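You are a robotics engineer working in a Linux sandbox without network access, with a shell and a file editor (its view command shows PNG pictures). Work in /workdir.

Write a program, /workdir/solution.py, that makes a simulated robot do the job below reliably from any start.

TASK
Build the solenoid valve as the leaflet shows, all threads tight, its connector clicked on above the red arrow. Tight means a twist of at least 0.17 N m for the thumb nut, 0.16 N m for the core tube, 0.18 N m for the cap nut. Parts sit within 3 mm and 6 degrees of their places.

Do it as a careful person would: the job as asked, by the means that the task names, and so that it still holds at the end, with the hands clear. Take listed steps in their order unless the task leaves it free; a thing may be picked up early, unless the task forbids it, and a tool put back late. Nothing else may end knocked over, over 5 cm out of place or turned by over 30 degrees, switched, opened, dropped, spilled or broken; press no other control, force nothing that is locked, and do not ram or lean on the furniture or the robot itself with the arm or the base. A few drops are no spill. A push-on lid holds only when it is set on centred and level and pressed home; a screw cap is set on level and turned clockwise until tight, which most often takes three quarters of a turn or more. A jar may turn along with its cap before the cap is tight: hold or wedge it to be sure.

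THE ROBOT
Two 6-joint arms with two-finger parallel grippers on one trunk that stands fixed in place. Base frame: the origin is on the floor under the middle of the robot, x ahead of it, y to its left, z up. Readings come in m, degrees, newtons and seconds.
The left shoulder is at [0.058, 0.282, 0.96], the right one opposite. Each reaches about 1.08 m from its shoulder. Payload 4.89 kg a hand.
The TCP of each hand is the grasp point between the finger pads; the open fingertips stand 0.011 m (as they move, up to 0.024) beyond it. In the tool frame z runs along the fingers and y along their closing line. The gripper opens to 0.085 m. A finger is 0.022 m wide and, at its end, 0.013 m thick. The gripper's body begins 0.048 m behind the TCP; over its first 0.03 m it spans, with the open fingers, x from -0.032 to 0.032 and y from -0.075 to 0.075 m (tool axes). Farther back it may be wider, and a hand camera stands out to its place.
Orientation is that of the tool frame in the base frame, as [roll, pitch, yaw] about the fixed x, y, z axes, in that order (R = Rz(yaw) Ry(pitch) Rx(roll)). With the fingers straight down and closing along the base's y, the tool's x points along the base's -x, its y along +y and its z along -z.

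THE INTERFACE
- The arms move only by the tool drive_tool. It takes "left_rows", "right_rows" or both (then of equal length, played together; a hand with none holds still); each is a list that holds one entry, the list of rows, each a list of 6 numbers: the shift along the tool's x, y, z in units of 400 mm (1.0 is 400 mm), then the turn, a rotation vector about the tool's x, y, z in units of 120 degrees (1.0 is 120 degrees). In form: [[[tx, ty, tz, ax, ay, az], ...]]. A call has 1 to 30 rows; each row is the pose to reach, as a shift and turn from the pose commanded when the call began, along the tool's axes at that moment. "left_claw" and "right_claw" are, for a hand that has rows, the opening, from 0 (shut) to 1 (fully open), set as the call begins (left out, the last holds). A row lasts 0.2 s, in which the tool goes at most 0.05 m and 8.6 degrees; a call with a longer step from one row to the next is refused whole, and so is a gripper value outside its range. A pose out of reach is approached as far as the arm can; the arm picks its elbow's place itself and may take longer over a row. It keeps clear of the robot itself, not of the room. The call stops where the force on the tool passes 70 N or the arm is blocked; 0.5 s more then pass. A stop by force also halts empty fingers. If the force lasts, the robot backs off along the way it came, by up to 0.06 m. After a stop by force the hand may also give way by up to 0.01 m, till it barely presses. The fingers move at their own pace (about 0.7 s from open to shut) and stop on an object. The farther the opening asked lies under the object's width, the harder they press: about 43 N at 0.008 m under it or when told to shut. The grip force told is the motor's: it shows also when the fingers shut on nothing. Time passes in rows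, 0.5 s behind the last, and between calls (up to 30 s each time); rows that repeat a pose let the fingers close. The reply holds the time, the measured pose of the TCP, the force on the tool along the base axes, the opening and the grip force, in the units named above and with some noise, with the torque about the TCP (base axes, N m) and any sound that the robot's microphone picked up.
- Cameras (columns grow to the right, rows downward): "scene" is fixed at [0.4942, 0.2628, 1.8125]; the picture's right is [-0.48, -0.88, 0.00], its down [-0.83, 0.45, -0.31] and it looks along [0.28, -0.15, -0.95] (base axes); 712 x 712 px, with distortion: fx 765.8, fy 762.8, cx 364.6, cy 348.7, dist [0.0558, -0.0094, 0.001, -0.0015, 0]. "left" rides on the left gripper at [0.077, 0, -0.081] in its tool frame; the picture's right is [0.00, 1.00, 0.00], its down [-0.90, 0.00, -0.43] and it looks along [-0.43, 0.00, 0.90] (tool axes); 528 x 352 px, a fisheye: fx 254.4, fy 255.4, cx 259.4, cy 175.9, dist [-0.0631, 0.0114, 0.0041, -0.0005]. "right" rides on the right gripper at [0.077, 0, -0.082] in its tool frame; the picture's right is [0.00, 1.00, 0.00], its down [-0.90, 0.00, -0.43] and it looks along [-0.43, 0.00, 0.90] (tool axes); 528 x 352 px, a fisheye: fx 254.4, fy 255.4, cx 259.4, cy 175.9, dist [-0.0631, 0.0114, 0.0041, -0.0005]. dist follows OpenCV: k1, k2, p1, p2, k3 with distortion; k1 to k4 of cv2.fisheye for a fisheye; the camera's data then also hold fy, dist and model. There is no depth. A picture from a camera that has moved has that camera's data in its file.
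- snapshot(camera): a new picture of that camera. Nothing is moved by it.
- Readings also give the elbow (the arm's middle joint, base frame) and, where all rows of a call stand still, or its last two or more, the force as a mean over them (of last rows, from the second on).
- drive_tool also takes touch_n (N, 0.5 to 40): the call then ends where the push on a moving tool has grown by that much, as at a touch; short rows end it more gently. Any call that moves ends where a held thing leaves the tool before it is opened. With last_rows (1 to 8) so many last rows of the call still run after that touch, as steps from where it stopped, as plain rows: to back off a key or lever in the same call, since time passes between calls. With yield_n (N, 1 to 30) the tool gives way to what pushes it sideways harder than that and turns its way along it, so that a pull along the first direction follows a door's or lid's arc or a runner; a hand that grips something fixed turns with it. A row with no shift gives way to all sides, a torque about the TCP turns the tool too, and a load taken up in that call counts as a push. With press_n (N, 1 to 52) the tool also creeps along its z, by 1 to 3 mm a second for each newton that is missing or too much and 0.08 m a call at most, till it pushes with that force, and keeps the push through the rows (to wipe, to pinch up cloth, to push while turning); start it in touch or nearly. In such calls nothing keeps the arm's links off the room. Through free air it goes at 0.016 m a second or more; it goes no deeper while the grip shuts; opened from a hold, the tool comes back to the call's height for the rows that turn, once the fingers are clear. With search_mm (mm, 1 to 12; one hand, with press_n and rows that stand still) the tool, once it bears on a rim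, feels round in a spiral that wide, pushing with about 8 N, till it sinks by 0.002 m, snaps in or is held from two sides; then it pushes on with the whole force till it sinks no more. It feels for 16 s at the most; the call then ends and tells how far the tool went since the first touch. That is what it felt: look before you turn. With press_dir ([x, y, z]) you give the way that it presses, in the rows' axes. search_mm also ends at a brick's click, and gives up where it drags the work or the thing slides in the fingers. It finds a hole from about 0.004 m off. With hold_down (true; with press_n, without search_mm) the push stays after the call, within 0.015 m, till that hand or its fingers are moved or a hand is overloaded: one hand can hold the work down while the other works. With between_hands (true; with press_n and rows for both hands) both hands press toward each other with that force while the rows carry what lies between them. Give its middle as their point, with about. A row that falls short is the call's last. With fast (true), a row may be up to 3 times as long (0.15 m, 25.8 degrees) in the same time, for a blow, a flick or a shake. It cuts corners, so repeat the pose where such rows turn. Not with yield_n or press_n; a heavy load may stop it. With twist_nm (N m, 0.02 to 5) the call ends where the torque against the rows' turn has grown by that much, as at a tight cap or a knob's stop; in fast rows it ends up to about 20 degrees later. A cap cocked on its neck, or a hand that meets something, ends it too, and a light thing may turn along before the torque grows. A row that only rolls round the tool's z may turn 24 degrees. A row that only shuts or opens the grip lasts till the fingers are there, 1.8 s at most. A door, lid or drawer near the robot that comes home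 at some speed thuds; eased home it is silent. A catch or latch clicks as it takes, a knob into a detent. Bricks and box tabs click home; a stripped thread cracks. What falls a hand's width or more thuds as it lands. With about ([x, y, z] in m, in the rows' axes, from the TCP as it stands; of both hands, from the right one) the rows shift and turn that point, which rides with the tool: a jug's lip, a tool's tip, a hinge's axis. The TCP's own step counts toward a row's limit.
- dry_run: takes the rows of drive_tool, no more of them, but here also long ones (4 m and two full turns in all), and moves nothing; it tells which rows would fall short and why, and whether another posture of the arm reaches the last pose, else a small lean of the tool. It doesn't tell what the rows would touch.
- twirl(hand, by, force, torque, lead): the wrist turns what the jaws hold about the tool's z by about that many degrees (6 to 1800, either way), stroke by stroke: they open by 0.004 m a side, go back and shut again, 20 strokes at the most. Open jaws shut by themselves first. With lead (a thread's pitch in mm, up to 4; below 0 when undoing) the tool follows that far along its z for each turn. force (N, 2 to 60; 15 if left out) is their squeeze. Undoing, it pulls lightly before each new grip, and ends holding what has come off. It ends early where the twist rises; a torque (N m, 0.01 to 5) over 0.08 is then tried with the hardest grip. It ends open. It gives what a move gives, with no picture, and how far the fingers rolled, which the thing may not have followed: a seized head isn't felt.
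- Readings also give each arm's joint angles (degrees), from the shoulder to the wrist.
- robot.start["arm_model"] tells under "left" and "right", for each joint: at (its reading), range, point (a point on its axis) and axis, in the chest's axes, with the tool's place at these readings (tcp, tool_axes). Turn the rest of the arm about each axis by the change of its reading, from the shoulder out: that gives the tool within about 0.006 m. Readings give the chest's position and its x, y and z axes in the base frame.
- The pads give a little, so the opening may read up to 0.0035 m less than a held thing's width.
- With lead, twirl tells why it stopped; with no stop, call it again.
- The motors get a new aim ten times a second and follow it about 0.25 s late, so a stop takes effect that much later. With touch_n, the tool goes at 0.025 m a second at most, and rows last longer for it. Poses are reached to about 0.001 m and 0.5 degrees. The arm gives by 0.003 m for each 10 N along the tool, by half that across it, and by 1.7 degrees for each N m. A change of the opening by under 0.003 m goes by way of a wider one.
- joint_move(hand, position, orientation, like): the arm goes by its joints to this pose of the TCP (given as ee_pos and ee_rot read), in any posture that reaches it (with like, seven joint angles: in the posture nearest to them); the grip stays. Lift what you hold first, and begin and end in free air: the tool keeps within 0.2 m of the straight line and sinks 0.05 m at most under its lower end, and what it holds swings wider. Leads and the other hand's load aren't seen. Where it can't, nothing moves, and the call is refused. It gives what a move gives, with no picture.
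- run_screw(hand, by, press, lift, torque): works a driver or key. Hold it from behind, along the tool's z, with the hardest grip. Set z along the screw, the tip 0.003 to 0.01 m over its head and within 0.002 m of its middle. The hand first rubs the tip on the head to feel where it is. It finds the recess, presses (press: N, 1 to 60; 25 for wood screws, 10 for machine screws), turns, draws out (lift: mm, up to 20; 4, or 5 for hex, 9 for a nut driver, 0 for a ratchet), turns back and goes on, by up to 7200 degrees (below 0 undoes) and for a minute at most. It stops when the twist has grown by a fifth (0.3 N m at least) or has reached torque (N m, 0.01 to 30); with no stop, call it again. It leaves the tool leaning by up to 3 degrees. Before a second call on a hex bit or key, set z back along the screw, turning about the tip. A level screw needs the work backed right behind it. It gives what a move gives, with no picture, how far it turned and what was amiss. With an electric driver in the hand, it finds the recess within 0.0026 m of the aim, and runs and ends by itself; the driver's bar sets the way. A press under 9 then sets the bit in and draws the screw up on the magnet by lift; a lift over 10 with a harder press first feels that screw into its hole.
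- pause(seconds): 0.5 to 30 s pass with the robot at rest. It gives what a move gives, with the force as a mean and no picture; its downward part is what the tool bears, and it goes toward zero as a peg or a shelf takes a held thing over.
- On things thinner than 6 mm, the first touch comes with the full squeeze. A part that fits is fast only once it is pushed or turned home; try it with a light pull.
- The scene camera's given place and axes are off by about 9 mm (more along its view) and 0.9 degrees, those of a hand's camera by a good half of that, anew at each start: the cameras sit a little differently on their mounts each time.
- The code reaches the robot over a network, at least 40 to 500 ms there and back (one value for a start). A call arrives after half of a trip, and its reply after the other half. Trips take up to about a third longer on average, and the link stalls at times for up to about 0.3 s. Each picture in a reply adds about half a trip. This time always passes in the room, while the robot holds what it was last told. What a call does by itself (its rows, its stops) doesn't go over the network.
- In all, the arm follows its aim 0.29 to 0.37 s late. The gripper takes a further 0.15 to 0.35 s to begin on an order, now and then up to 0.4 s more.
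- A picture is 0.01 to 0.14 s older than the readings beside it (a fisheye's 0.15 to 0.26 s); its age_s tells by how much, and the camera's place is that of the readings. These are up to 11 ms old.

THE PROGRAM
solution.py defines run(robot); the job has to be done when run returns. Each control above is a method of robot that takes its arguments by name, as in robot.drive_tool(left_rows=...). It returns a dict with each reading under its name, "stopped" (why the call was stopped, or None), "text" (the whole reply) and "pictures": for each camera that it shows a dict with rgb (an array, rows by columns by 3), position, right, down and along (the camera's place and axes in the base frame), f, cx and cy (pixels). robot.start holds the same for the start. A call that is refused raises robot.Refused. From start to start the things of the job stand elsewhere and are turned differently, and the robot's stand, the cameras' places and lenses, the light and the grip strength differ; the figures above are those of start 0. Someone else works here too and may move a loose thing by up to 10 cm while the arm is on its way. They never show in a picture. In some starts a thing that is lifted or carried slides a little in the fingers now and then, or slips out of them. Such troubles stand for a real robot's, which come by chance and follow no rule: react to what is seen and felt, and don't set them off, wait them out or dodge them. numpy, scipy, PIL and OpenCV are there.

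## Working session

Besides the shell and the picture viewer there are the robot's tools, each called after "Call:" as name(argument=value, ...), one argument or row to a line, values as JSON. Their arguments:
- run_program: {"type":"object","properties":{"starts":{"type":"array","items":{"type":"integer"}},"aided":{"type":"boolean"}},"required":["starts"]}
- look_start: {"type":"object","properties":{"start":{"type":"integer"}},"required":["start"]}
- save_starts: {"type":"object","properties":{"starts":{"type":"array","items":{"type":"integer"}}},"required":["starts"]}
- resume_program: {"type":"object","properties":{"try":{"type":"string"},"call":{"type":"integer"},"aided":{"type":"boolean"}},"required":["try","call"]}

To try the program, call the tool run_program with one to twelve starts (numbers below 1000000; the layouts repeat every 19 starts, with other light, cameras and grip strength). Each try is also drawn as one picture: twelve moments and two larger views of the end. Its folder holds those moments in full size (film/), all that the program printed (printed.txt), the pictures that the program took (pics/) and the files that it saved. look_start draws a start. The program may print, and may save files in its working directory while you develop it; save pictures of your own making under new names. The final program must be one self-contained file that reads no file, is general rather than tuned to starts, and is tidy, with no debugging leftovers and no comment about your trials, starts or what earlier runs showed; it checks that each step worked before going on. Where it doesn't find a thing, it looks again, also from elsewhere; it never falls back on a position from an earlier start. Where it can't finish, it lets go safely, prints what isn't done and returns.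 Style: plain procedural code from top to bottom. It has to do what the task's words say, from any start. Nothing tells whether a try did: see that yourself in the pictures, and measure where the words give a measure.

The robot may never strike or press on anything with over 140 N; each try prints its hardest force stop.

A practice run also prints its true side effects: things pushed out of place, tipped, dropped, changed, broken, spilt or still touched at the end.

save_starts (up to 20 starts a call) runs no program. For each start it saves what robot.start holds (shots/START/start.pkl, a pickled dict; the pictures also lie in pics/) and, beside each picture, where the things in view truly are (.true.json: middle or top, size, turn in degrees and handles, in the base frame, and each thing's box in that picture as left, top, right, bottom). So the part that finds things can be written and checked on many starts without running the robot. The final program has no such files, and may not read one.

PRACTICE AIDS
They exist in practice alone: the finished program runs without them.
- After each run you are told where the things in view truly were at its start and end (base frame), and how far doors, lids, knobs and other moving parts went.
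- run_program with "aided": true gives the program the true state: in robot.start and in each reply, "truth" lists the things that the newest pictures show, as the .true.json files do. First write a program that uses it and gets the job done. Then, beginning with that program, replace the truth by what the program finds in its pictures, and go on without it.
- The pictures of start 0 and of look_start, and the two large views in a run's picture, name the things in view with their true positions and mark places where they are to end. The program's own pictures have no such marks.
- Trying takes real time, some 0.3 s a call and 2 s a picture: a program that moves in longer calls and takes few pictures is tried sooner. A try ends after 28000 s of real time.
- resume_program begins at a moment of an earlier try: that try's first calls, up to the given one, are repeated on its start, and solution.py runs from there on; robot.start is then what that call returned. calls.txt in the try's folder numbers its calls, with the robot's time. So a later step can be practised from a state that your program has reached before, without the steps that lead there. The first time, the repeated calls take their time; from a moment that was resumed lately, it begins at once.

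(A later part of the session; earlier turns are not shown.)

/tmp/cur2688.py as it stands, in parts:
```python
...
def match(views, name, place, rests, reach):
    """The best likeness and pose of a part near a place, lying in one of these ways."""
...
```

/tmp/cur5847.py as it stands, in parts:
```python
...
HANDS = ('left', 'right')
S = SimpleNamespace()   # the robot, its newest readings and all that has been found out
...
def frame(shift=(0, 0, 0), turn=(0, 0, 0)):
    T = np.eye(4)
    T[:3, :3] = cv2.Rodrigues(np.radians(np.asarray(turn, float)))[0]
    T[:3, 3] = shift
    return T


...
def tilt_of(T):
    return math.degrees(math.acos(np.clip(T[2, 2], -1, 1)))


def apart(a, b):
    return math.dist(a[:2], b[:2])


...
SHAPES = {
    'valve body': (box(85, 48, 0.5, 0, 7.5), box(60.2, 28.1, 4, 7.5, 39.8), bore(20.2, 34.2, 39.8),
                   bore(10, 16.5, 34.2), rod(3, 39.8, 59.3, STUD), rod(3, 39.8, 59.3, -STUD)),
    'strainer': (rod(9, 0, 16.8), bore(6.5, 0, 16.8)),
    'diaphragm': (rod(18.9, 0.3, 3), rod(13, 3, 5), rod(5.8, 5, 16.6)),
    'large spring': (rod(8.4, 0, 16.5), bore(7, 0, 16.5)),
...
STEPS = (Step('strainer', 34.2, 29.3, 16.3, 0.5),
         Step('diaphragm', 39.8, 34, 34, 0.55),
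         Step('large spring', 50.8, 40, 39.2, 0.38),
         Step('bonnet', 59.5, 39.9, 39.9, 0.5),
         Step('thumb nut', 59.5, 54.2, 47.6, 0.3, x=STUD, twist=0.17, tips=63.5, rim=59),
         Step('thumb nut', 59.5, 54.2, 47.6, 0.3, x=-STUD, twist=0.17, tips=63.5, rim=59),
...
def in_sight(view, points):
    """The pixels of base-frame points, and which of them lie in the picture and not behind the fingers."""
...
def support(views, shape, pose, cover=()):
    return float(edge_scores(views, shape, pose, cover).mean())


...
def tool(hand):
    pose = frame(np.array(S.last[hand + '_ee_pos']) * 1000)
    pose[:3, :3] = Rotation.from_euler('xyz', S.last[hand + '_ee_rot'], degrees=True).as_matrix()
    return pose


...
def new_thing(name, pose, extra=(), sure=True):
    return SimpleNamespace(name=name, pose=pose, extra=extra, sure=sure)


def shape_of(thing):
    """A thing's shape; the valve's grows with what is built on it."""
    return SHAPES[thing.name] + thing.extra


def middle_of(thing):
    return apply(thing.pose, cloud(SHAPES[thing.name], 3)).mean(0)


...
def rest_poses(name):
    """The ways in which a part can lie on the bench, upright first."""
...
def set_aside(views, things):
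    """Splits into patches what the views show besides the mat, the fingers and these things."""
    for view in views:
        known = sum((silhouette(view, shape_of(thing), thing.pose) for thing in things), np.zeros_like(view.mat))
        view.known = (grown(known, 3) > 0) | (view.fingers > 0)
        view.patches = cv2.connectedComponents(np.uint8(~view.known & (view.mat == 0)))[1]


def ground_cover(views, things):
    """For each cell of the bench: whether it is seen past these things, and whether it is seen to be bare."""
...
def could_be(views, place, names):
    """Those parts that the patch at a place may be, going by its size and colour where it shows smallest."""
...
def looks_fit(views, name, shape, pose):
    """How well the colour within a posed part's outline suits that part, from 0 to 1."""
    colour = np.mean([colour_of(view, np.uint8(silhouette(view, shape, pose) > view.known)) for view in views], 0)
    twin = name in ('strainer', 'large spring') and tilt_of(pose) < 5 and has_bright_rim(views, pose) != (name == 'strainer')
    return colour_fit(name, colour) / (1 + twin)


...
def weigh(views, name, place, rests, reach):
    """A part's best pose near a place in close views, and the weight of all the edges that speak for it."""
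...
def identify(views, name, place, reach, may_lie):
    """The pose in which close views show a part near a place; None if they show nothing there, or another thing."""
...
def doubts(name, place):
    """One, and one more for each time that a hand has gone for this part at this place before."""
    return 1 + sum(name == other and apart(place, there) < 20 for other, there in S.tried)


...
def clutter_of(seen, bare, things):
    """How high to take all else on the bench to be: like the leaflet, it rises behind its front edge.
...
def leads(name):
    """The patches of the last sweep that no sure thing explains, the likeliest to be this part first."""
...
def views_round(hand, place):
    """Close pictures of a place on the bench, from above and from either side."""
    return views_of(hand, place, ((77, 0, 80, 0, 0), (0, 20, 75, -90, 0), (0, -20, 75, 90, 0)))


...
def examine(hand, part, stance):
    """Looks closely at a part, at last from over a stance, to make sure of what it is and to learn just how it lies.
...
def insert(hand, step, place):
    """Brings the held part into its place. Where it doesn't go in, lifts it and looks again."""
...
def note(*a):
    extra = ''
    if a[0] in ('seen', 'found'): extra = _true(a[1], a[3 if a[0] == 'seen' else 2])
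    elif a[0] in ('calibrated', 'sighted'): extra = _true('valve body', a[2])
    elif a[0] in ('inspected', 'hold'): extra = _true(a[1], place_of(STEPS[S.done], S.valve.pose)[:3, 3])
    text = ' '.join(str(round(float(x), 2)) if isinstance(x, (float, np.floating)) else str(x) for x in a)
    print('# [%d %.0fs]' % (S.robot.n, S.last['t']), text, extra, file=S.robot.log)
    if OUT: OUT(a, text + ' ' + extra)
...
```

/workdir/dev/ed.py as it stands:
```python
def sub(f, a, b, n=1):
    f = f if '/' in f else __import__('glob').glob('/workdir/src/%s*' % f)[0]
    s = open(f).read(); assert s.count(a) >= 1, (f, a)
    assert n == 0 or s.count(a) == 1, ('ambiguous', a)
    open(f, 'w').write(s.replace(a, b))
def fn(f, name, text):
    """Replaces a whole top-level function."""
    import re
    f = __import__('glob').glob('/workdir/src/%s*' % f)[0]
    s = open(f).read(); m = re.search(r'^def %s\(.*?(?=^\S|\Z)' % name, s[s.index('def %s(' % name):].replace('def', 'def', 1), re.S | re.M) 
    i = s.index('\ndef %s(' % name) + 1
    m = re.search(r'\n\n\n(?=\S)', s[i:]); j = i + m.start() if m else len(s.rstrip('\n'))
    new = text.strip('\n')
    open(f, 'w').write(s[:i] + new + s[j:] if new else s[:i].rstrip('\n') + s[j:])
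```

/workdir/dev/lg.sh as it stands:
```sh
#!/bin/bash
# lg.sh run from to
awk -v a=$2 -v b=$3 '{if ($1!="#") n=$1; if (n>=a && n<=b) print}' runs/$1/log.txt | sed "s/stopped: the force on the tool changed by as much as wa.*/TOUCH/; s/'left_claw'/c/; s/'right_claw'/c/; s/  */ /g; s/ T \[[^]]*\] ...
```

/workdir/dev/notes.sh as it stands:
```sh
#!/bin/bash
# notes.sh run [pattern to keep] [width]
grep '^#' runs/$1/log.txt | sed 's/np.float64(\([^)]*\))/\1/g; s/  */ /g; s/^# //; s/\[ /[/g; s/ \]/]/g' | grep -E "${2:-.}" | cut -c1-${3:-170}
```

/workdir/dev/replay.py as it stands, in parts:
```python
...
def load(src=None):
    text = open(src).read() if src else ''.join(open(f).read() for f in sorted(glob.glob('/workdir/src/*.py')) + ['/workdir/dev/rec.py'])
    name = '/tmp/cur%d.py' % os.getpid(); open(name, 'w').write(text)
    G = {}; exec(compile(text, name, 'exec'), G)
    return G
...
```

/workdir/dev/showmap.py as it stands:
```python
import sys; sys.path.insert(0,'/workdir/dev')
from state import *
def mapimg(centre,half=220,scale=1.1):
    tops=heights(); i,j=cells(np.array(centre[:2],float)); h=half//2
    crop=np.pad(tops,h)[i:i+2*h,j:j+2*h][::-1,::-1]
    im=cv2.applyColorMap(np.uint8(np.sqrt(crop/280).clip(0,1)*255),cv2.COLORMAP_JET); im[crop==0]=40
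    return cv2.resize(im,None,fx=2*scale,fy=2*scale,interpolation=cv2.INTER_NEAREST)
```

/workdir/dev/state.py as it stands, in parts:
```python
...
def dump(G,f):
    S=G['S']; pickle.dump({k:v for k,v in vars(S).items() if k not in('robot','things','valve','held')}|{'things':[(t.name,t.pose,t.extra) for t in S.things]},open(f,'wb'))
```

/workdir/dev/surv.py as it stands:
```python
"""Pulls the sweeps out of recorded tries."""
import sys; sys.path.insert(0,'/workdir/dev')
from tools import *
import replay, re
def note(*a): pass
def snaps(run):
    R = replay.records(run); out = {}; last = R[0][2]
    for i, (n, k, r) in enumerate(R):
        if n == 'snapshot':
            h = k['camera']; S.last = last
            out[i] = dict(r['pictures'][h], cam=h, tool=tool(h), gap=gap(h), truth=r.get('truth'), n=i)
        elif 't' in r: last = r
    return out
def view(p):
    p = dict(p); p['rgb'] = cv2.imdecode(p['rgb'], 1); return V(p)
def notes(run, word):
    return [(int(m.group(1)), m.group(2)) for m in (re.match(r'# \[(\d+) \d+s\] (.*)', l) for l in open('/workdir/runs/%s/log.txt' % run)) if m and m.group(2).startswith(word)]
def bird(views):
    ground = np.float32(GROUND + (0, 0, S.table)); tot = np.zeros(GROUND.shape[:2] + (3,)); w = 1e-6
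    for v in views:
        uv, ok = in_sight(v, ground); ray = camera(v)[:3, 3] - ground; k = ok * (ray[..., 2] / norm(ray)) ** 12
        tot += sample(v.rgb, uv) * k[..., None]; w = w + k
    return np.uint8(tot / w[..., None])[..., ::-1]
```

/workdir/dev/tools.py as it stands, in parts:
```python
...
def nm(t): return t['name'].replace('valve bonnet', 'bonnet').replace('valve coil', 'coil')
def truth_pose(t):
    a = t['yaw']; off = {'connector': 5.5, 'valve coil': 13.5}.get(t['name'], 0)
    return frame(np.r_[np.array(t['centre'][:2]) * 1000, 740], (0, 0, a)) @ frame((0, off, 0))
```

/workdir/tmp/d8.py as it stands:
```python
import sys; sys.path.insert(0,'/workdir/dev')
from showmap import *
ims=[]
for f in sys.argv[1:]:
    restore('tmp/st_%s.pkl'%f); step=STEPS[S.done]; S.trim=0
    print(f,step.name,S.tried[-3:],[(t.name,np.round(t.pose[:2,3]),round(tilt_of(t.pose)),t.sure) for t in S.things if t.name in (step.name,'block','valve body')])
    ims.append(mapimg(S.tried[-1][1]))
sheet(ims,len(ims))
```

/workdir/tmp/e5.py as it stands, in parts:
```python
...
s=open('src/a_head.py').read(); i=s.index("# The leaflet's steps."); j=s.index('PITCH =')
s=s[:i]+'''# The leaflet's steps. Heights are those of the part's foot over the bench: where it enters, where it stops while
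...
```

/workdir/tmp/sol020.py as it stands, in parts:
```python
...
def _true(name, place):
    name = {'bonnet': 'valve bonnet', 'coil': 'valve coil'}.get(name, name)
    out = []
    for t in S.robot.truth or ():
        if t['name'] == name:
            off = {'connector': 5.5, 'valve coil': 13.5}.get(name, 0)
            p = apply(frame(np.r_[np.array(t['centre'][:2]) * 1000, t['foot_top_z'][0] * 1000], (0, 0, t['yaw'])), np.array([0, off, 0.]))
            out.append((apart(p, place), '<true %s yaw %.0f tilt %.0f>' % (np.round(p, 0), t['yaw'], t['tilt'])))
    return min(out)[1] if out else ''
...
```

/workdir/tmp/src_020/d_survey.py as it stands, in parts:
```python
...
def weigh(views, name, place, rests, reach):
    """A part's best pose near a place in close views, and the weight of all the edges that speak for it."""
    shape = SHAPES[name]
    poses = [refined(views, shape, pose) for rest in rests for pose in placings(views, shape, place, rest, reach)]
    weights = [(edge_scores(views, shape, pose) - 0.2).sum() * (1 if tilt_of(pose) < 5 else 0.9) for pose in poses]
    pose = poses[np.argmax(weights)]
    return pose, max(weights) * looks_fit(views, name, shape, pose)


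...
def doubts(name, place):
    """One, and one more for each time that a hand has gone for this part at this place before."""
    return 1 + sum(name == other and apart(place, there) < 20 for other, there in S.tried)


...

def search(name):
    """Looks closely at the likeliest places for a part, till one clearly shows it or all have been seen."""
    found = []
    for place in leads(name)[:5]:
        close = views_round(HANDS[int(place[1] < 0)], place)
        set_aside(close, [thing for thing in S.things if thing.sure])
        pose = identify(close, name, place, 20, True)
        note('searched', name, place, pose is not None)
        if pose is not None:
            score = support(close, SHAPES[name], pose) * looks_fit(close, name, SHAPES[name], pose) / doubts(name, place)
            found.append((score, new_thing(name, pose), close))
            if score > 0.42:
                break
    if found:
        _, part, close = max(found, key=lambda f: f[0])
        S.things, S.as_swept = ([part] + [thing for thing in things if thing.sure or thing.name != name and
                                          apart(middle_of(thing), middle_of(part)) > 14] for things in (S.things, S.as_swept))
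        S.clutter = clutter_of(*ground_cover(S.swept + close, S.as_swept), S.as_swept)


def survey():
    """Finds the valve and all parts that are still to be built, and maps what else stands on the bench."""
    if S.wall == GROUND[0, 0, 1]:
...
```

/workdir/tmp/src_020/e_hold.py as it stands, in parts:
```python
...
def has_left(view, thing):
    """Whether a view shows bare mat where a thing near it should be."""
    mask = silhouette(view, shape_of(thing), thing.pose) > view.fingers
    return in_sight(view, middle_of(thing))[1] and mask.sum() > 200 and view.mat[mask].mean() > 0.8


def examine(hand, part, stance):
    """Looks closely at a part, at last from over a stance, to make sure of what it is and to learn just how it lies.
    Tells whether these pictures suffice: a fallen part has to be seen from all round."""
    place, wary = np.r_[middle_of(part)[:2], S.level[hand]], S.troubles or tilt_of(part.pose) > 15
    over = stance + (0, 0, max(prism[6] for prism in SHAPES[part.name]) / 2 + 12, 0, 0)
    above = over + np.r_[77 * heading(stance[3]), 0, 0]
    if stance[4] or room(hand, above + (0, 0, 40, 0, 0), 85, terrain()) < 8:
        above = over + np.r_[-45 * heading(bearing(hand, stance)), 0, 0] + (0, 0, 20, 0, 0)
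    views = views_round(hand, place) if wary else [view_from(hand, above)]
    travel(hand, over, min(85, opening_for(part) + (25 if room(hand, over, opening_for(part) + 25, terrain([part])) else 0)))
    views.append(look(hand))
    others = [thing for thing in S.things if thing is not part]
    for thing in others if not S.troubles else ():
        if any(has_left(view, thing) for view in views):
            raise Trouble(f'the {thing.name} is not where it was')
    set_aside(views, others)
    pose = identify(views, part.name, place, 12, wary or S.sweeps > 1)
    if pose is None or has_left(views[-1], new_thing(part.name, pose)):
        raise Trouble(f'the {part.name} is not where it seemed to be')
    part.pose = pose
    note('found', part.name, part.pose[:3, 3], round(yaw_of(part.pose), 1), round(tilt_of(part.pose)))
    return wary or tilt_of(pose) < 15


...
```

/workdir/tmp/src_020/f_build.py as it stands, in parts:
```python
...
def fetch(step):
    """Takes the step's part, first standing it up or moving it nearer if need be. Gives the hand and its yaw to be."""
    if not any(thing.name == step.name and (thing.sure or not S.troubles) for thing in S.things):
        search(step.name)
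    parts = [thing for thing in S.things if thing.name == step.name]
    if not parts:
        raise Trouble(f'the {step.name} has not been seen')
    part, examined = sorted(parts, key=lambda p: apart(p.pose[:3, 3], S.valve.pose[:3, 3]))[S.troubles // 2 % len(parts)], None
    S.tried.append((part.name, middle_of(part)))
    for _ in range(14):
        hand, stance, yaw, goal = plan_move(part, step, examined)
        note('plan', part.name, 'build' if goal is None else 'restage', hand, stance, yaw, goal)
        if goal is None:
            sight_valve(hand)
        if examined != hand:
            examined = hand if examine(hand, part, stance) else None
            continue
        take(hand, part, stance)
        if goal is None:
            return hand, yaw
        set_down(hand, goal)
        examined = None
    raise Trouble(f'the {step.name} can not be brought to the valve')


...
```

View /workdir/tmp/a.png

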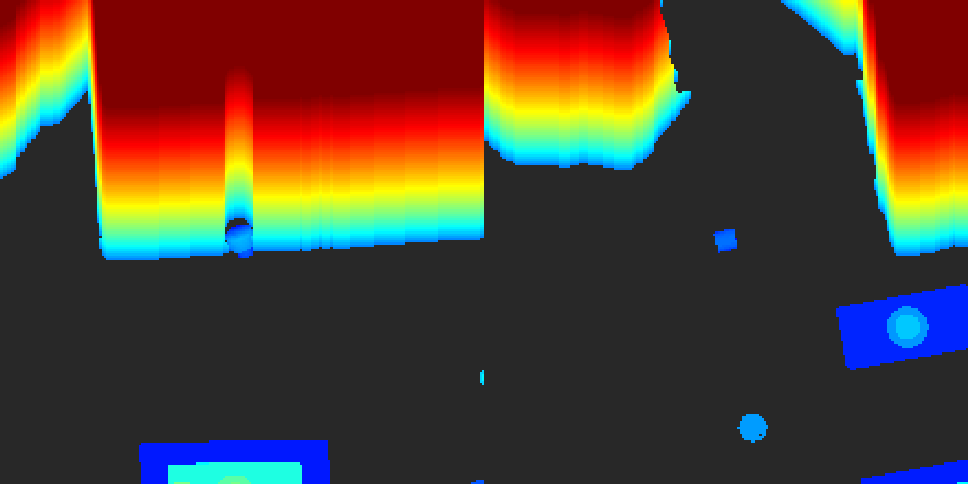

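```bash
cd /workdir; cat >> dev/surv.py <<'E'
def mounts(run):
    S.level={}
    for n,t in notes(run,'calibrated'):
        m=re.findall(r'\[([^\]]*)\]',t); S.mount[t.split()[1]]=frame([float(x) for x in m[1].split()],[float(x) for x in m[3].split()]); S.level[t.split()[1]]=float(m[0].split()[2])
    S.wall=float(notes(run,'wall')[-1][1].split()[1])-55
E
cat > dev/mkcl.py <<'E'
"""Caches all close looks (examine and search) of tries in tmp/cl/."""
import sys; sys.path.insert(0,'/workdir/dev')
from surv import *
os.makedirs('/workdir/tmp/cl', exist_ok=True)
for run in sys.argv[1:]:
    P=snaps(run); mounts(run); N=notes(run,''); done=0; trouble=False; block=None
    for i,(n,t) in enumerate(N):
        if t.startswith('seen block'): m=re.findall(r'\[([^\]]*)\] (\S+)',t)[0]; block=frame([float(x) for x in m[0].split()],(0,0,float(m[1])))
        if t.startswith('TROUBLE'): trouble=True
        if t.startswith('inspected') and not N[min(i+1,len(N)-1)][1].startswith('TROUBLE'): trouble=False
        if not t.startswith('examined'): continue
        name=re.match(r'examined ([a-z ]+) ',t).group(1); ks=sorted(k for k in P if k<=n); nxt=N[i+1][1]
        if nxt.startswith('searched'): kind,count='s',3; place=np.array([float(x) for x in re.findall(r'\[([^\]]*)\]',nxt)[0].split()])
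        else:
            kind,place='e',None; n0=[m for m,u in N[:i] if u.startswith(('plan','sighted'))][-1]; count=len([k for k in ks if k>n0])
        truth=[]
        for k in ks[::-1][:40]:
            for u in P[k]['truth']:
                if nm(u) in SHAPES and not any(w['name']==u['name'] and (u['name']!='thumb nut' or math.dist(w['centre'],u['centre'])<0.02) for w in truth): truth.append(u)
        pickle.dump(dict(run=run,name=name,kind=kind,place=place,pics=[P[k] for k in ks[-count:]],mount=dict(S.mount),level=S.level,wall=S.wall,truth=truth,block=block),open('/workdir/tmp/cl/%s_%04d%s.pkl'%(run[:3]+run[9:],n,kind),'wb'))
E
cat > dev/cl.py <<'E'
import sys; sys.path.insert(0,'/workdir/dev')
from surv import *
def open_cl(f):
    """name, views, place, the true thing there or None"""
    D=pickle.load(open(f,'rb')); S.mount=D['mount']; S.wall=D['wall']; S.table=740; S.tried=[]; S.level=D['level']; name=D['name']
    views=[view(p) for p in D['pics']]; place=D['place']; ref=views[-1].tool[:3,3] if place is None else place
    mine=[t for t in D['truth'] if nm(t)==name and apart(np.array(t['centre'])*1000,ref)<(60 if place is None else 25)]
    t=min(mine,key=lambda t:apart(np.array(t['centre'])*1000,ref)) if mine else None
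    if place is None:
        if t is None: return None
        place=np.r_[np.array(t['centre'][:2])*1000,S.level[views[0].hand]]
    others=[new_thing(nm(u),frame((0,0,u['foot_top_z'][0]*1000-740))@truth_pose(u)) for u in D['truth'] if u is not t and u['tilt']<10]
    if D['block'] is not None: others.append(new_thing('block',D['block']))
    S.done=[s.name for s in STEPS].index(name); S.valve=new_thing('valve body',np.eye(4)); set_aside(views,others)
    return name,views,place,t,D['kind']
E
OMP_NUM_THREADS=1 python3 dev/mkcl.py 020_start{79,83,84,87,89,90,91,94}; ls tmp/cl | wc -l; cat tmp/da.log tmp/db.log | grep -v '^end' | cut -c1-100
cat > tmp/d9.py <<'E'
import sys; sys.path.insert(0,'/workdir/dev')
from cl import *
for f in sys.argv[1:]:
    D=pickle.load(open(f,'rb'))
    if D['kind']=='e' and 'spring' not in D['name'] and not any(nm(t)==D['name'] and t['tilt']>10 for t in D['truth']) and len(D['pics'])<3: continue
    r=open_cl(f)
    if not r: continue
    name,views,place,t,kind=r; reach=20 if kind=='s' else 12; shape=SHAPES[name]
    pu,wu=weigh(views,name,place,rest_poses(name)[:1],reach); pl,wl=weigh(views,name,place,rest_poses(name)[1:],reach); wl/=0.9
    best=pu if wu>0.9*wl else pl; cb=bool(could_be(views,np.r_[middle_of(new_thing(name,best))[:2],place[2]],{name}))
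    if t is None and not cb: print(os.path.basename(f)[:-4],'x',flush=True); continue
    print(os.path.basename(f)[:-4],name,len(views),'FALSE' if t is None else 'tilt %d'%t['tilt'],'up %.0f (%.2f %.2f) lying %.0f (%.2f %.2f) t%d'%(wu,support(views,shape,pu),looks_fit(views,name,shape,pu),wl,support(views,shape,pl),looks_fit(views,name,shape,pl),tilt_of(pl)),cb,flush=True)
E
sleep 120; OMP_NUM_THREADS=1 timeout 400 python3 tmp/d9.py tmp/cl/020{84,90,94}*.pkl > tmp/d9a.log 2>&1; grep -c ' x$' tmp/d9a.log; grep -v ' x$' tmp/d9a.log
```

```text
262
174 TROUBLE thumb nut the thumb nut is not where it seemed to be 
296 TROUBLE thumb nut no way to take hold of the thumb nut 
89 TROUBLE strainer the left hand was stopped: stopped in row 13 (left hand): the held thing left th
221 TROUBLE large spring no way to take hold of the large spring 
149 TROUBLE diaphragm the diaphragm is not where it seemed to be 
36
02084_0132s strainer 3 tilt 90 up 16 (0.30 0.48) lying 83 (0.55 0.94) t90 True
02084_0140e strainer 4 tilt 90 up 16 (0.28 0.50) lying 113 (0.51 0.99) t89 True
02084_0156e strainer 4 tilt 90 up 1 (0.20 0.47) lying 108 (0.49 0.93) t90 True
02084_0181e strainer 4 tilt 0 up 221 (0.72 0.99) lying 66 (0.41 0.99) t89 True
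02084_0221e large spring 2 tilt 0 up 46 (0.42 0.99) lying 53 (0.47 0.98) t89 True
02084_0270s large spring 3 FALSE up 37 (0.35 0.78) lying 19 (0.28 0.80) t89 True
02084_0342s large spring 3 tilt 0 up 74 (0.42 0.97) lying 39 (0.32 0.97) t89 True
02084_0349s large spring 3 FALSE up -48 (0.04 0.89) lying -30 (0.09 0.87) t89 True
02084_0368s large spring 3 FALSE up 36 (0.35 0.77) lying 19 (0.28 0.79) t89 True
02084_0418s large spring 3 tilt 0 up 69 (0.41 0.96) lying 15 (0.25 0.96) t89 True
02084_0527s large spring 3 tilt 0 up 62 (0.39 0.96) lying 27 (0.29 0.97) t90 True
02084_0555e large spring 4 tilt 0 up 80 (0.39 0.97) lying 20 (0.25 0.97) t90 True
02084_0579e large spring 4 tilt 0 up 62 (0.34 0.96) lying -1 (0.20 0.96) t89 True
02084_0752s small spring 3 FALSE up 0 (0.20 0.82) lying 15 (0.29 0.77) t90 True
02084_0759s small spring 3 tilt 0 up 28 (0.32 1.00) lying 31 (0.33 0.99) t89 True
02084_0777e small spring 2 tilt 0 up 43 (0.49 0.97) lying 19 (0.35 0.96) t90 True
02090_0117e large spring 2 tilt 0 up 38 (0.39 1.00) lying 18 (0.30 1.00) t89 True
02090_0302s small spring 3 FALSE up -10 (0.14 0.68) lying 17 (0.32 0.67) t90 True
02090_0315s small spring 3 tilt 0 up 47 (0.40 1.00) lying 21 (0.29 1.00) t90 True
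02090_0374s small spring 3 FALSE up -15 (0.13 0.84) lying -3 (0.19 0.85) t90 True
02090_0386s small spring 3 tilt 0 up 40 (0.37 0.99) lying 7 (0.24 0.84) t89 True
02090_0430s small spring 3 FALSE up -10 (0.13 0.64) lying 22 (0.34 0.63) t90 True
02090_0443s small spring 3 tilt 0 up 41 (0.38 1.00) lying 20 (0.29 0.99) t90 True
02090_0523s small spring 3 tilt 0 up 51 (0.42 1.00) lying 21 (0.29 0.99) t89 True
02090_0536s small spring 3 FALSE up -8 (0.15 0.65) lying 20 (0.34 0.64) t90 True
02090_0551e small spring 4 tilt 0 up 41 (0.33 0.98) lying -3 (0.19 0.98) t89 True
02094_0164s large spring 3 tilt 0 up 62 (0.39 1.00) lying 18 (0.26 1.00) t89 True
02094_0177s large spring 3 FALSE up -15 (0.15 0.88) lying 26 (0.29 0.93) t90 True
02094_0221s large spring 3 tilt 0 up 62 (0.39 1.00) lying 24 (0.29 1.00) t90 True
02094_0228s large spring 3 FALSE up -10 (0.16 0.84) lying 13 (0.24 0.89) t90 True
02094_0258e large spring 4 tilt 0 up 86 (0.40 0.99) lying 1 (0.20 0.99) t89 True
02094_0403e small spring 2 tilt 0 up 44 (0.49 0.98) lying 7 (0.25 0.96) t90 True
```

```bash
cd /workdir; cat > tmp/e7.py <<'E'
import sys; sys.path.insert(0,'/workdir/dev')
from ed import *
sub('d','(1 if tilt_of(pose) < 5 else 0.9)','(1 if tilt_of(pose) < 5 else 0.8)')
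fn('d','search','''
def search(name):
    """Looks closely at the likeliest places for a part, till one clearly shows it or all have been seen."""
    found = []
    for place in leads(name)[:5]:
        close = views_round(HANDS[int(place[1] < 0)], place)
        set_aside(close, [thing for thing in S.things if thing.sure])
        part = new_thing(name, identify(close, name, place, 20, True))
        note('searched', name, place, part.pose is not None)
        if part.pose is not None and could_be(close, np.r_[middle_of(part)[:2], S.table], [name]):
            score = support(close, SHAPES[name], part.pose) * looks_fit(close, name, SHAPES[name], part.pose)
            note('scored', score, doubts(name, place))
            if score > 0.2:
                found.append((score / doubts(name, place) ** 0.3, part, close))
                if found[-1][0] > 0.33:
                    break
    if found:
        _, part, close = max(found, key=lambda f: f[0])
        S.things, S.as_swept = ([part] + [thing for thing in things if thing.sure or thing.name != name and
                                          apart(middle_of(thing), middle_of(part)) > 14] for things in (S.things, S.as_swept))
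        S.clutter = clutter_of(*ground_cover(S.swept + close, S.as_swept), S.as_swept)
''')
sub('d','''"""One, and one more for each time that a hand has gone for this part at this place before."""''','''"""One, and one more for each time that a hand has gone for this part at this place in vain."""''')
sub('e','''    return in_sight(view, middle_of(thing))[1] and mask.sum() > 200 and view.mat[mask].mean() > 0.8''','''    return in_sight(view, middle_of(thing))[1] and mask.sum() > 200 and view.mat[mask].mean() > 0.8 and \\
        support([view], shape_of(thing), thing.pose) < 0.1''')
sub('e','''to learn just how it lies.
    Tells whether these pictures suffice: a fallen part has to be seen from all round."""
    place, wary = np.r_[middle_of(part)[:2], S.level[hand]], S.troubles or tilt_of(part.pose) > 15''','''to learn just how it lies.
    After a mishap it may have fallen over, and so is seen from all round."""
    place, wary = np.r_[middle_of(part)[:2], S.level[hand]], S.sweeps > 1 or tilt_of(part.pose) > 15''')
sub('e','12, wary or S.sweeps > 1)','12, wary)')
sub('e','''    return wary or tilt_of(pose) < 15
''','')
sub('f','''            examined = hand if examine(hand, part, stance) else None
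''','''            examine(hand, part, stance)
            examined = hand
''')
E
python3 tmp/e7.py; sleep 100; cat tmp/da.log tmp/db.log | grep -v '^end' | cut -c1-100; dev/notes.sh 020_start89 'drag|sighted|held|calibrated' 150 | head -22;  dev/notes.sh 020_start88 'connector|coil \[' 150 | tail -14; dev/notes.sh 020_start83 'core tube' 150 | head -8
```

```text
174 TROUBLE thumb nut the thumb nut is not where it seemed to be 
296 TROUBLE thumb nut no way to take hold of the thumb nut 
154 TROUBLE bonnet the left hand was stopped: stopped in row 11 (left hand): the held thing left the
338 TROUBLE plunger no way to take hold of the plunger 
415 TROUBLE plunger the right hand was stopped: stopped in row 27 (right hand): the held thing left 
453 TROUBLE plunger no way to take hold of the plunger 
89 TROUBLE strainer the left hand was stopped: stopped in row 13 (left hand): the held thing left th
221 TROUBLE large spring no way to take hold of the large spring 
149 TROUBLE diaphragm the diaphragm is not where it seemed to be 
669 TROUBLE connector no way to take hold of the connector 
[51 120s] calibrated left [884.25 -17.04 739.07] 178.82 [-4.74 -4.9 1.65] [0.72 0.69 0.66 0.71 0.74 0.68 0.72 0.7] [-0.15 0.75 -0.56] <true [883. -17.
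[68 162s] calibrated right [883.41 -17.32 740.47] 178.66 [0.38 0.85 -3.56] [0.67 0.74 0.76 0.76 0.74 0.73 0.71 0.71] [-0.31 0.25 0.62] <true [883. -17
[68 162s] drag right 52 170 -24 [881.41 -17.27 775.43 178.66 -15.] 
[71 199s] held valve body [-7.22 0. 35.79] 56.4 20.0 
[83 231s] sighted right [858.01 -17.1 740.47] 160.92 0.74 <true [858. -17. 740.] yaw 161 tilt 0>
[83 231s] drag left 28 170 0 [857.8 -17.32 772.25 -19.07 0.] 
[92 260s] sighted left [858.95 -16.53 739.07] 160.95 0.72 <true [858. -17. 740.] yaw 161 tilt 0>
[96 271s] held valve body [-0.44 0. 34.23] 56.1 19.6 
[107 296s] sighted left [845.3 -16.32 739.07] 161.05 0.7 <true [844. -17. 740.] yaw 161 tilt 0>
[107 296s] drag left 10 160 -8 [844.85 -16.5 769.88 -18.94 0.] 
[111 309s] held valve body [1.13 0. 30.33] 56.0 20.3 
[122 333s] sighted left [839.95 -13.19 739.07] 156.81 0.67 <true [839. -13. 740.] yaw 157 tilt 0>
[122 333s] drag left 10 150 0 [839.27 -13.42 768.96 -23.16 0.] 
[125 345s] held valve body [-0.41 0. 31.33] 56.0 20.9 
[136 368s] sighted left [837.74 -11.44 739.07] 156.39 0.65 <true [836. -12. 740.] yaw 157 tilt 0>
[175 484s] sighted left [836.79 -11.92 739.07] 156.74 0.7 <true [836. -12. 740.] yaw 157 tilt 0>
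[188 516s] held strainer [-0.18 0. 34.43] 17.7 16.3 
[212 562s] held diaphragm [1.03 0. 32.43] 12.1 18.8 
[233 602s] held large spring [-0.39 0. 27.53] 16.5 16.4 
[250 641s] held bonnet [-0.69 0. 32.92] 35.0 21.2 
[318 819s] held thumb nut [4.63 0. 36.78] 24.5 19.5 
[329 845s] sighted left [837.13 -11.79 739.07] 156.68 0.55 <true [836. -12. 740.] yaw 157 tilt 0>
[478 1614s] plan connector restage right [1004.05 -282.02 778.6 32.14 15.] None [918.52 -280.93 777.92 32.14 15.] 
[482 1622s] held connector [6.56 0. 36.99] 25.8 31.7 
[484 1629s] set down connector 0.18 
[485 1631s] plan connector build right [921.28 -278.74 775.89 -147.39 0.] 4.91 None 
[489 1640s] examined connector 146.75 0.72 0.98 [16.03] 
[489 1640s] found connector [921.52 -279.17 740.67] -57.4 0 <true [922. -278. 740.] yaw -57 tilt 0>
[489 1640s] plan connector build right [921.52 -279.17 776.56 -147.44 0.] 4.91 None 
[492 1646s] held connector [-1.38 0. 37.72] 25.9 31.8 
[496 1654s] hold connector slid 0.0 alike 0.60 0.60 fit [-0.05 -0.19 -1.92] yaw -0.3 <true [767. 8. 888.] yaw 95 tilt 0>
[502 1669s] down connector aimed [0.18 0.43] at [-0.3 1.58] over stop 2.1 [-1.1 0.1 -0.4] True 
[510 1683s] inspected connector [0.77 0.19 0.08] tilt 1.4 yaw 4.8 [0.24 0.3 0.24 0.2 0.11] 0.24 <true [763. 12. 827.] yaw 99 tilt 0>
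[510 1683s] TROUBLE connector the connector does not sit in its place 
[555 1808s] inspected connector [2.61 0.2 0.3] tilt 0.8 yaw 3.3 [0.65 0.54 0.24 0.14 0.14] 0.65 <true [763. 12. 827.] yaw 99 tilt 0>
[559 1815s] inspected connector [2.5 -0. 0.09] tilt 0.9 yaw 4.3 [0.68 0.56 0.25 0.14 0.13] 0.68 <true [763. 12. 827.] yaw 99 tilt 0>
[69 149s] seen core tube 0.52 [625.46 -105.84 740.] 0 0 <true [627. -105. 740.] yaw -49 tilt 0>
[224 480s] seen core tube 0.45 [625.82 -103.62 740.] 0 0 <true [627. -105. 740.] yaw -49 tilt 0>
[384 1152s] plan core tube build right [625.82 -103.62 789.19 -30. 0.] -20.0 None 
[388 1158s] examined core tube 164.29 0.66 0.92 [19.49 -7.42 19.5 37.56] 
[388 1158s] found core tube [626.5 -105.12 740.47] 0.0 0 <true [627. -105. 740.] yaw -49 tilt 0>
[388 1158s] plan core tube build right [626.5 -105.12 789.66 -30. 0.] -20.0 None 
[390 1164s] TROUBLE core tube the fingers met something at the core tube 
[421 1226s] seen core tube 0.23 [625.86 -105.67 740.] 0 0 <true [627. -105. 740.] yaw -49 tilt 0>
```

```bash
cd /workdir; python3 tmp/d8.py 87_453 91_669; dev/lg.sh 020_start83 388 392 180; dev/lg.sh 020_start88 494 506 190 | grep -v snap.r; dev/notes.sh 020_start88 'inspected coil \[' 100
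```

```text
87_453 plunger [('plunger', array([1029.22,  154.26,  746.8 ])), ('plunger', array([1100.69, -253.04,  761.03])), ('plunger', array([ 747.82, -148.04,  746.8 ]))] [('plunger', array([ 768., -155.]), 90, True), ('valve body', array([780., -51.]), 0, True), ('block', array([ 705., -219.]), 0, np.True_)]
91_669 connector [('coil ring', array([ 804.73, -280.19,  744.2 ])), ('cap nut', array([ 726.18, -367.35,  747.96])), ('connector', array([ 683.62, -123.78,  756.83]))] [('valve body', array([854., -90.]), 0, True), ('block', array([ 704., -169.]), 0, np.True_), ('connector', array([ 685., -123.]), 0, np.True_)]
388 1157.8 snap r 
# [388 1158s] examined core tube 164.29 0.66 0.92 [19.49 -7.42 19.5 37.56] 
# [388 1158s] found core tube [ 626.5 -105.12 740.47] 0.0 0 <true [ 627. -105. 740.] yaw -49 tilt 0>
# [388 1158s] plan core tube build right [ 626.5 -105.12 789.66 -30. 0. ] -20.0 None 
389 1162.0 r {c: 0.351} 5 [ 1. 1. 14. -0.2 -0.1 0.1] -> [ 625.9 -105.4 822.6] [179.8, 0.1, 150.1] F [0.02, -0.19, -0.2] g 30.3 0.1 cpu 2.5
390 1164.3 r {'touch_n': 5} 8 [ 0.1 -0.1 32.9 0. 0. 0. ] -> [ 626.4 -103.8 792.4] [179.8, 0.1, 150.1] F [-0.6, 0.2, 0.6] g 30.3 0.0 
# [390 1164s] TROUBLE core tube the fingers met something at the core tube 
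391 1166.2 r 6 [ -0.1 0.2 -70. 0. 0. 0. ] -> [ 626.2 -106. 862.5] [179.8, 0.1, 150.1] F [0.3, 0.6, -0.3] g 30.3 0.1 
392 1169.9 r {c: 1.0} 14 [ 33.3 -334.9 -118.7 0.2 0.1 -29.9] -> [ 429.5 -377. 979.1] [-179.9, 0.2, 179.8] F [-0.83, -0.58, 0.12] g 85.4 0.0 
494 1653.2 r 28 [ 22.2 -319.1 -138.5 0.2 0.2 -148.5] -> [771.6 0.8 915.2] [179.8, -0.3, -179.2] F [0.3, -0.8, 0.8] g 25.9 31.8 
495 1654.4 r 2 [ 7.9 7.3 -12.3 0.2 -0.3 -4.1] -> [764.7 7. 926.2] [-179.9, 0.2, -175.0] F [-0.3, -0.4, 0.2] g 25.9 31.8 
# [496 1654s] hold connector slid 0.0 alike 0.60 0.60 fit [-0.05 -0.19 -1.92] yaw -0.3 <true [767. 8. 888.] yaw 95 tilt 0>
# [496 1654s] valve [0.13 0.54] yaw -0.22 sup 0.68 
497 1656.4 r 3 [ 0. 0. 0. 0. 0. -4.1] -> [763.4 6.7 926.2] [-179.9, 0.2, -171.0] F [0.3, -0.9, -0.5] g 25.9 31.3 
498 1657.7 r 3 [ 0.9 4.2 -0. 0. 0. 0. ] -> [762.1 11.3 925.6] [-179.9, 0.2, -171.0] F [0.7, 0.7, -1.2] g 25.9 31.3 
499 1664.5 r {'touch_n': 3} 30 [ 0.2 0.1 50.7 0. 0. 0. ] -> [760.9 11.8 877.1] [-179.9, 0.2, -171.0] F [0.9, 0.5, -0.8] g 25.9 32.1 
500 1665.8 r 3 [-0.7 -1.3 0. 0. 0. 0. ] -> [762. 11.1 877.8] [-179.9, 0.2, -171.0] F [0.9, 0.2, -0.5] g 25.9 31.3 
501 1667.2 r 3 [ 0.1 -0.2 -0. 0. 0. 0. ] -> [762. 11.1 877.4] [-179.9, 0.2, -171.0] F [-0.3, 0.2, 0.3] g 25.9 31.4 
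502 1668.9 r {'touch_n': 3} 11 [ 0. 0. 12. 0. 0. 0.] -> [761.6 12.2 872.5] [180.0, 0.1, -171.0] F [-1.1, 0.1, -0.4] g 25.9 31.6 stopped in row 6 (right hand): the force on the tool changed b
# [502 1669s] down connector aimed [0.18 0.43] at [-0.3 1.58] over stop 2.1 [-1.1 0.1 -0.4] True 
503 1671.3 r {'press_n': 14} 8 [0. 0. 0. 0. 0. 0.] -> [761.5 12.4 865.2] [180.0, 0.2, -171.0] F [-3.21, -1.15, 9.88] g 25.9 31.3 heard: snap 
# [503 1671s] pressed {} [763.03 12.45 86.81] [-3.21 -1.15 9.88] ['heard: snap'] None 
504 1672.4 r 2 [-0. 0. -3. 0. 0. 0.] -> [761.5 12.3 865.2] [179.9, 0.2, -171.0] F [-4.0, 1.3, 8.8] g 25.9 31.6 
505 1674.6 r {c: 0.411} 3 [0. 0. 0. 0. 0. 0.] -> [761.5 12.3 865.3] [179.8, 0.1, -171.0] F [-0.14, -0.01, 0.08] g 34.7 0.1 
506 1677.2 r {c: 1.0} 9 [-22.8 -17.7 -11.4 0.2 0. 31.7] -> [785.8 -1.7 871.6] [-179.5, 0.0, 157.4] F [0.32, -0.07, 0.11] g 85.1 0.0 
[380 1245s] inspected coil [0.51 -0.01 0.89] tilt 0.5 yaw 2.9 [0.77 0.77 0.47 0.29 0.22] 0.77 <true 
[473 1600s] inspected coil [-0.7 -0.26 0.66] tilt 1.5 yaw 4.2 [0.6 0.56 0.26 0.21 0.15] 0.6 <true [7
```

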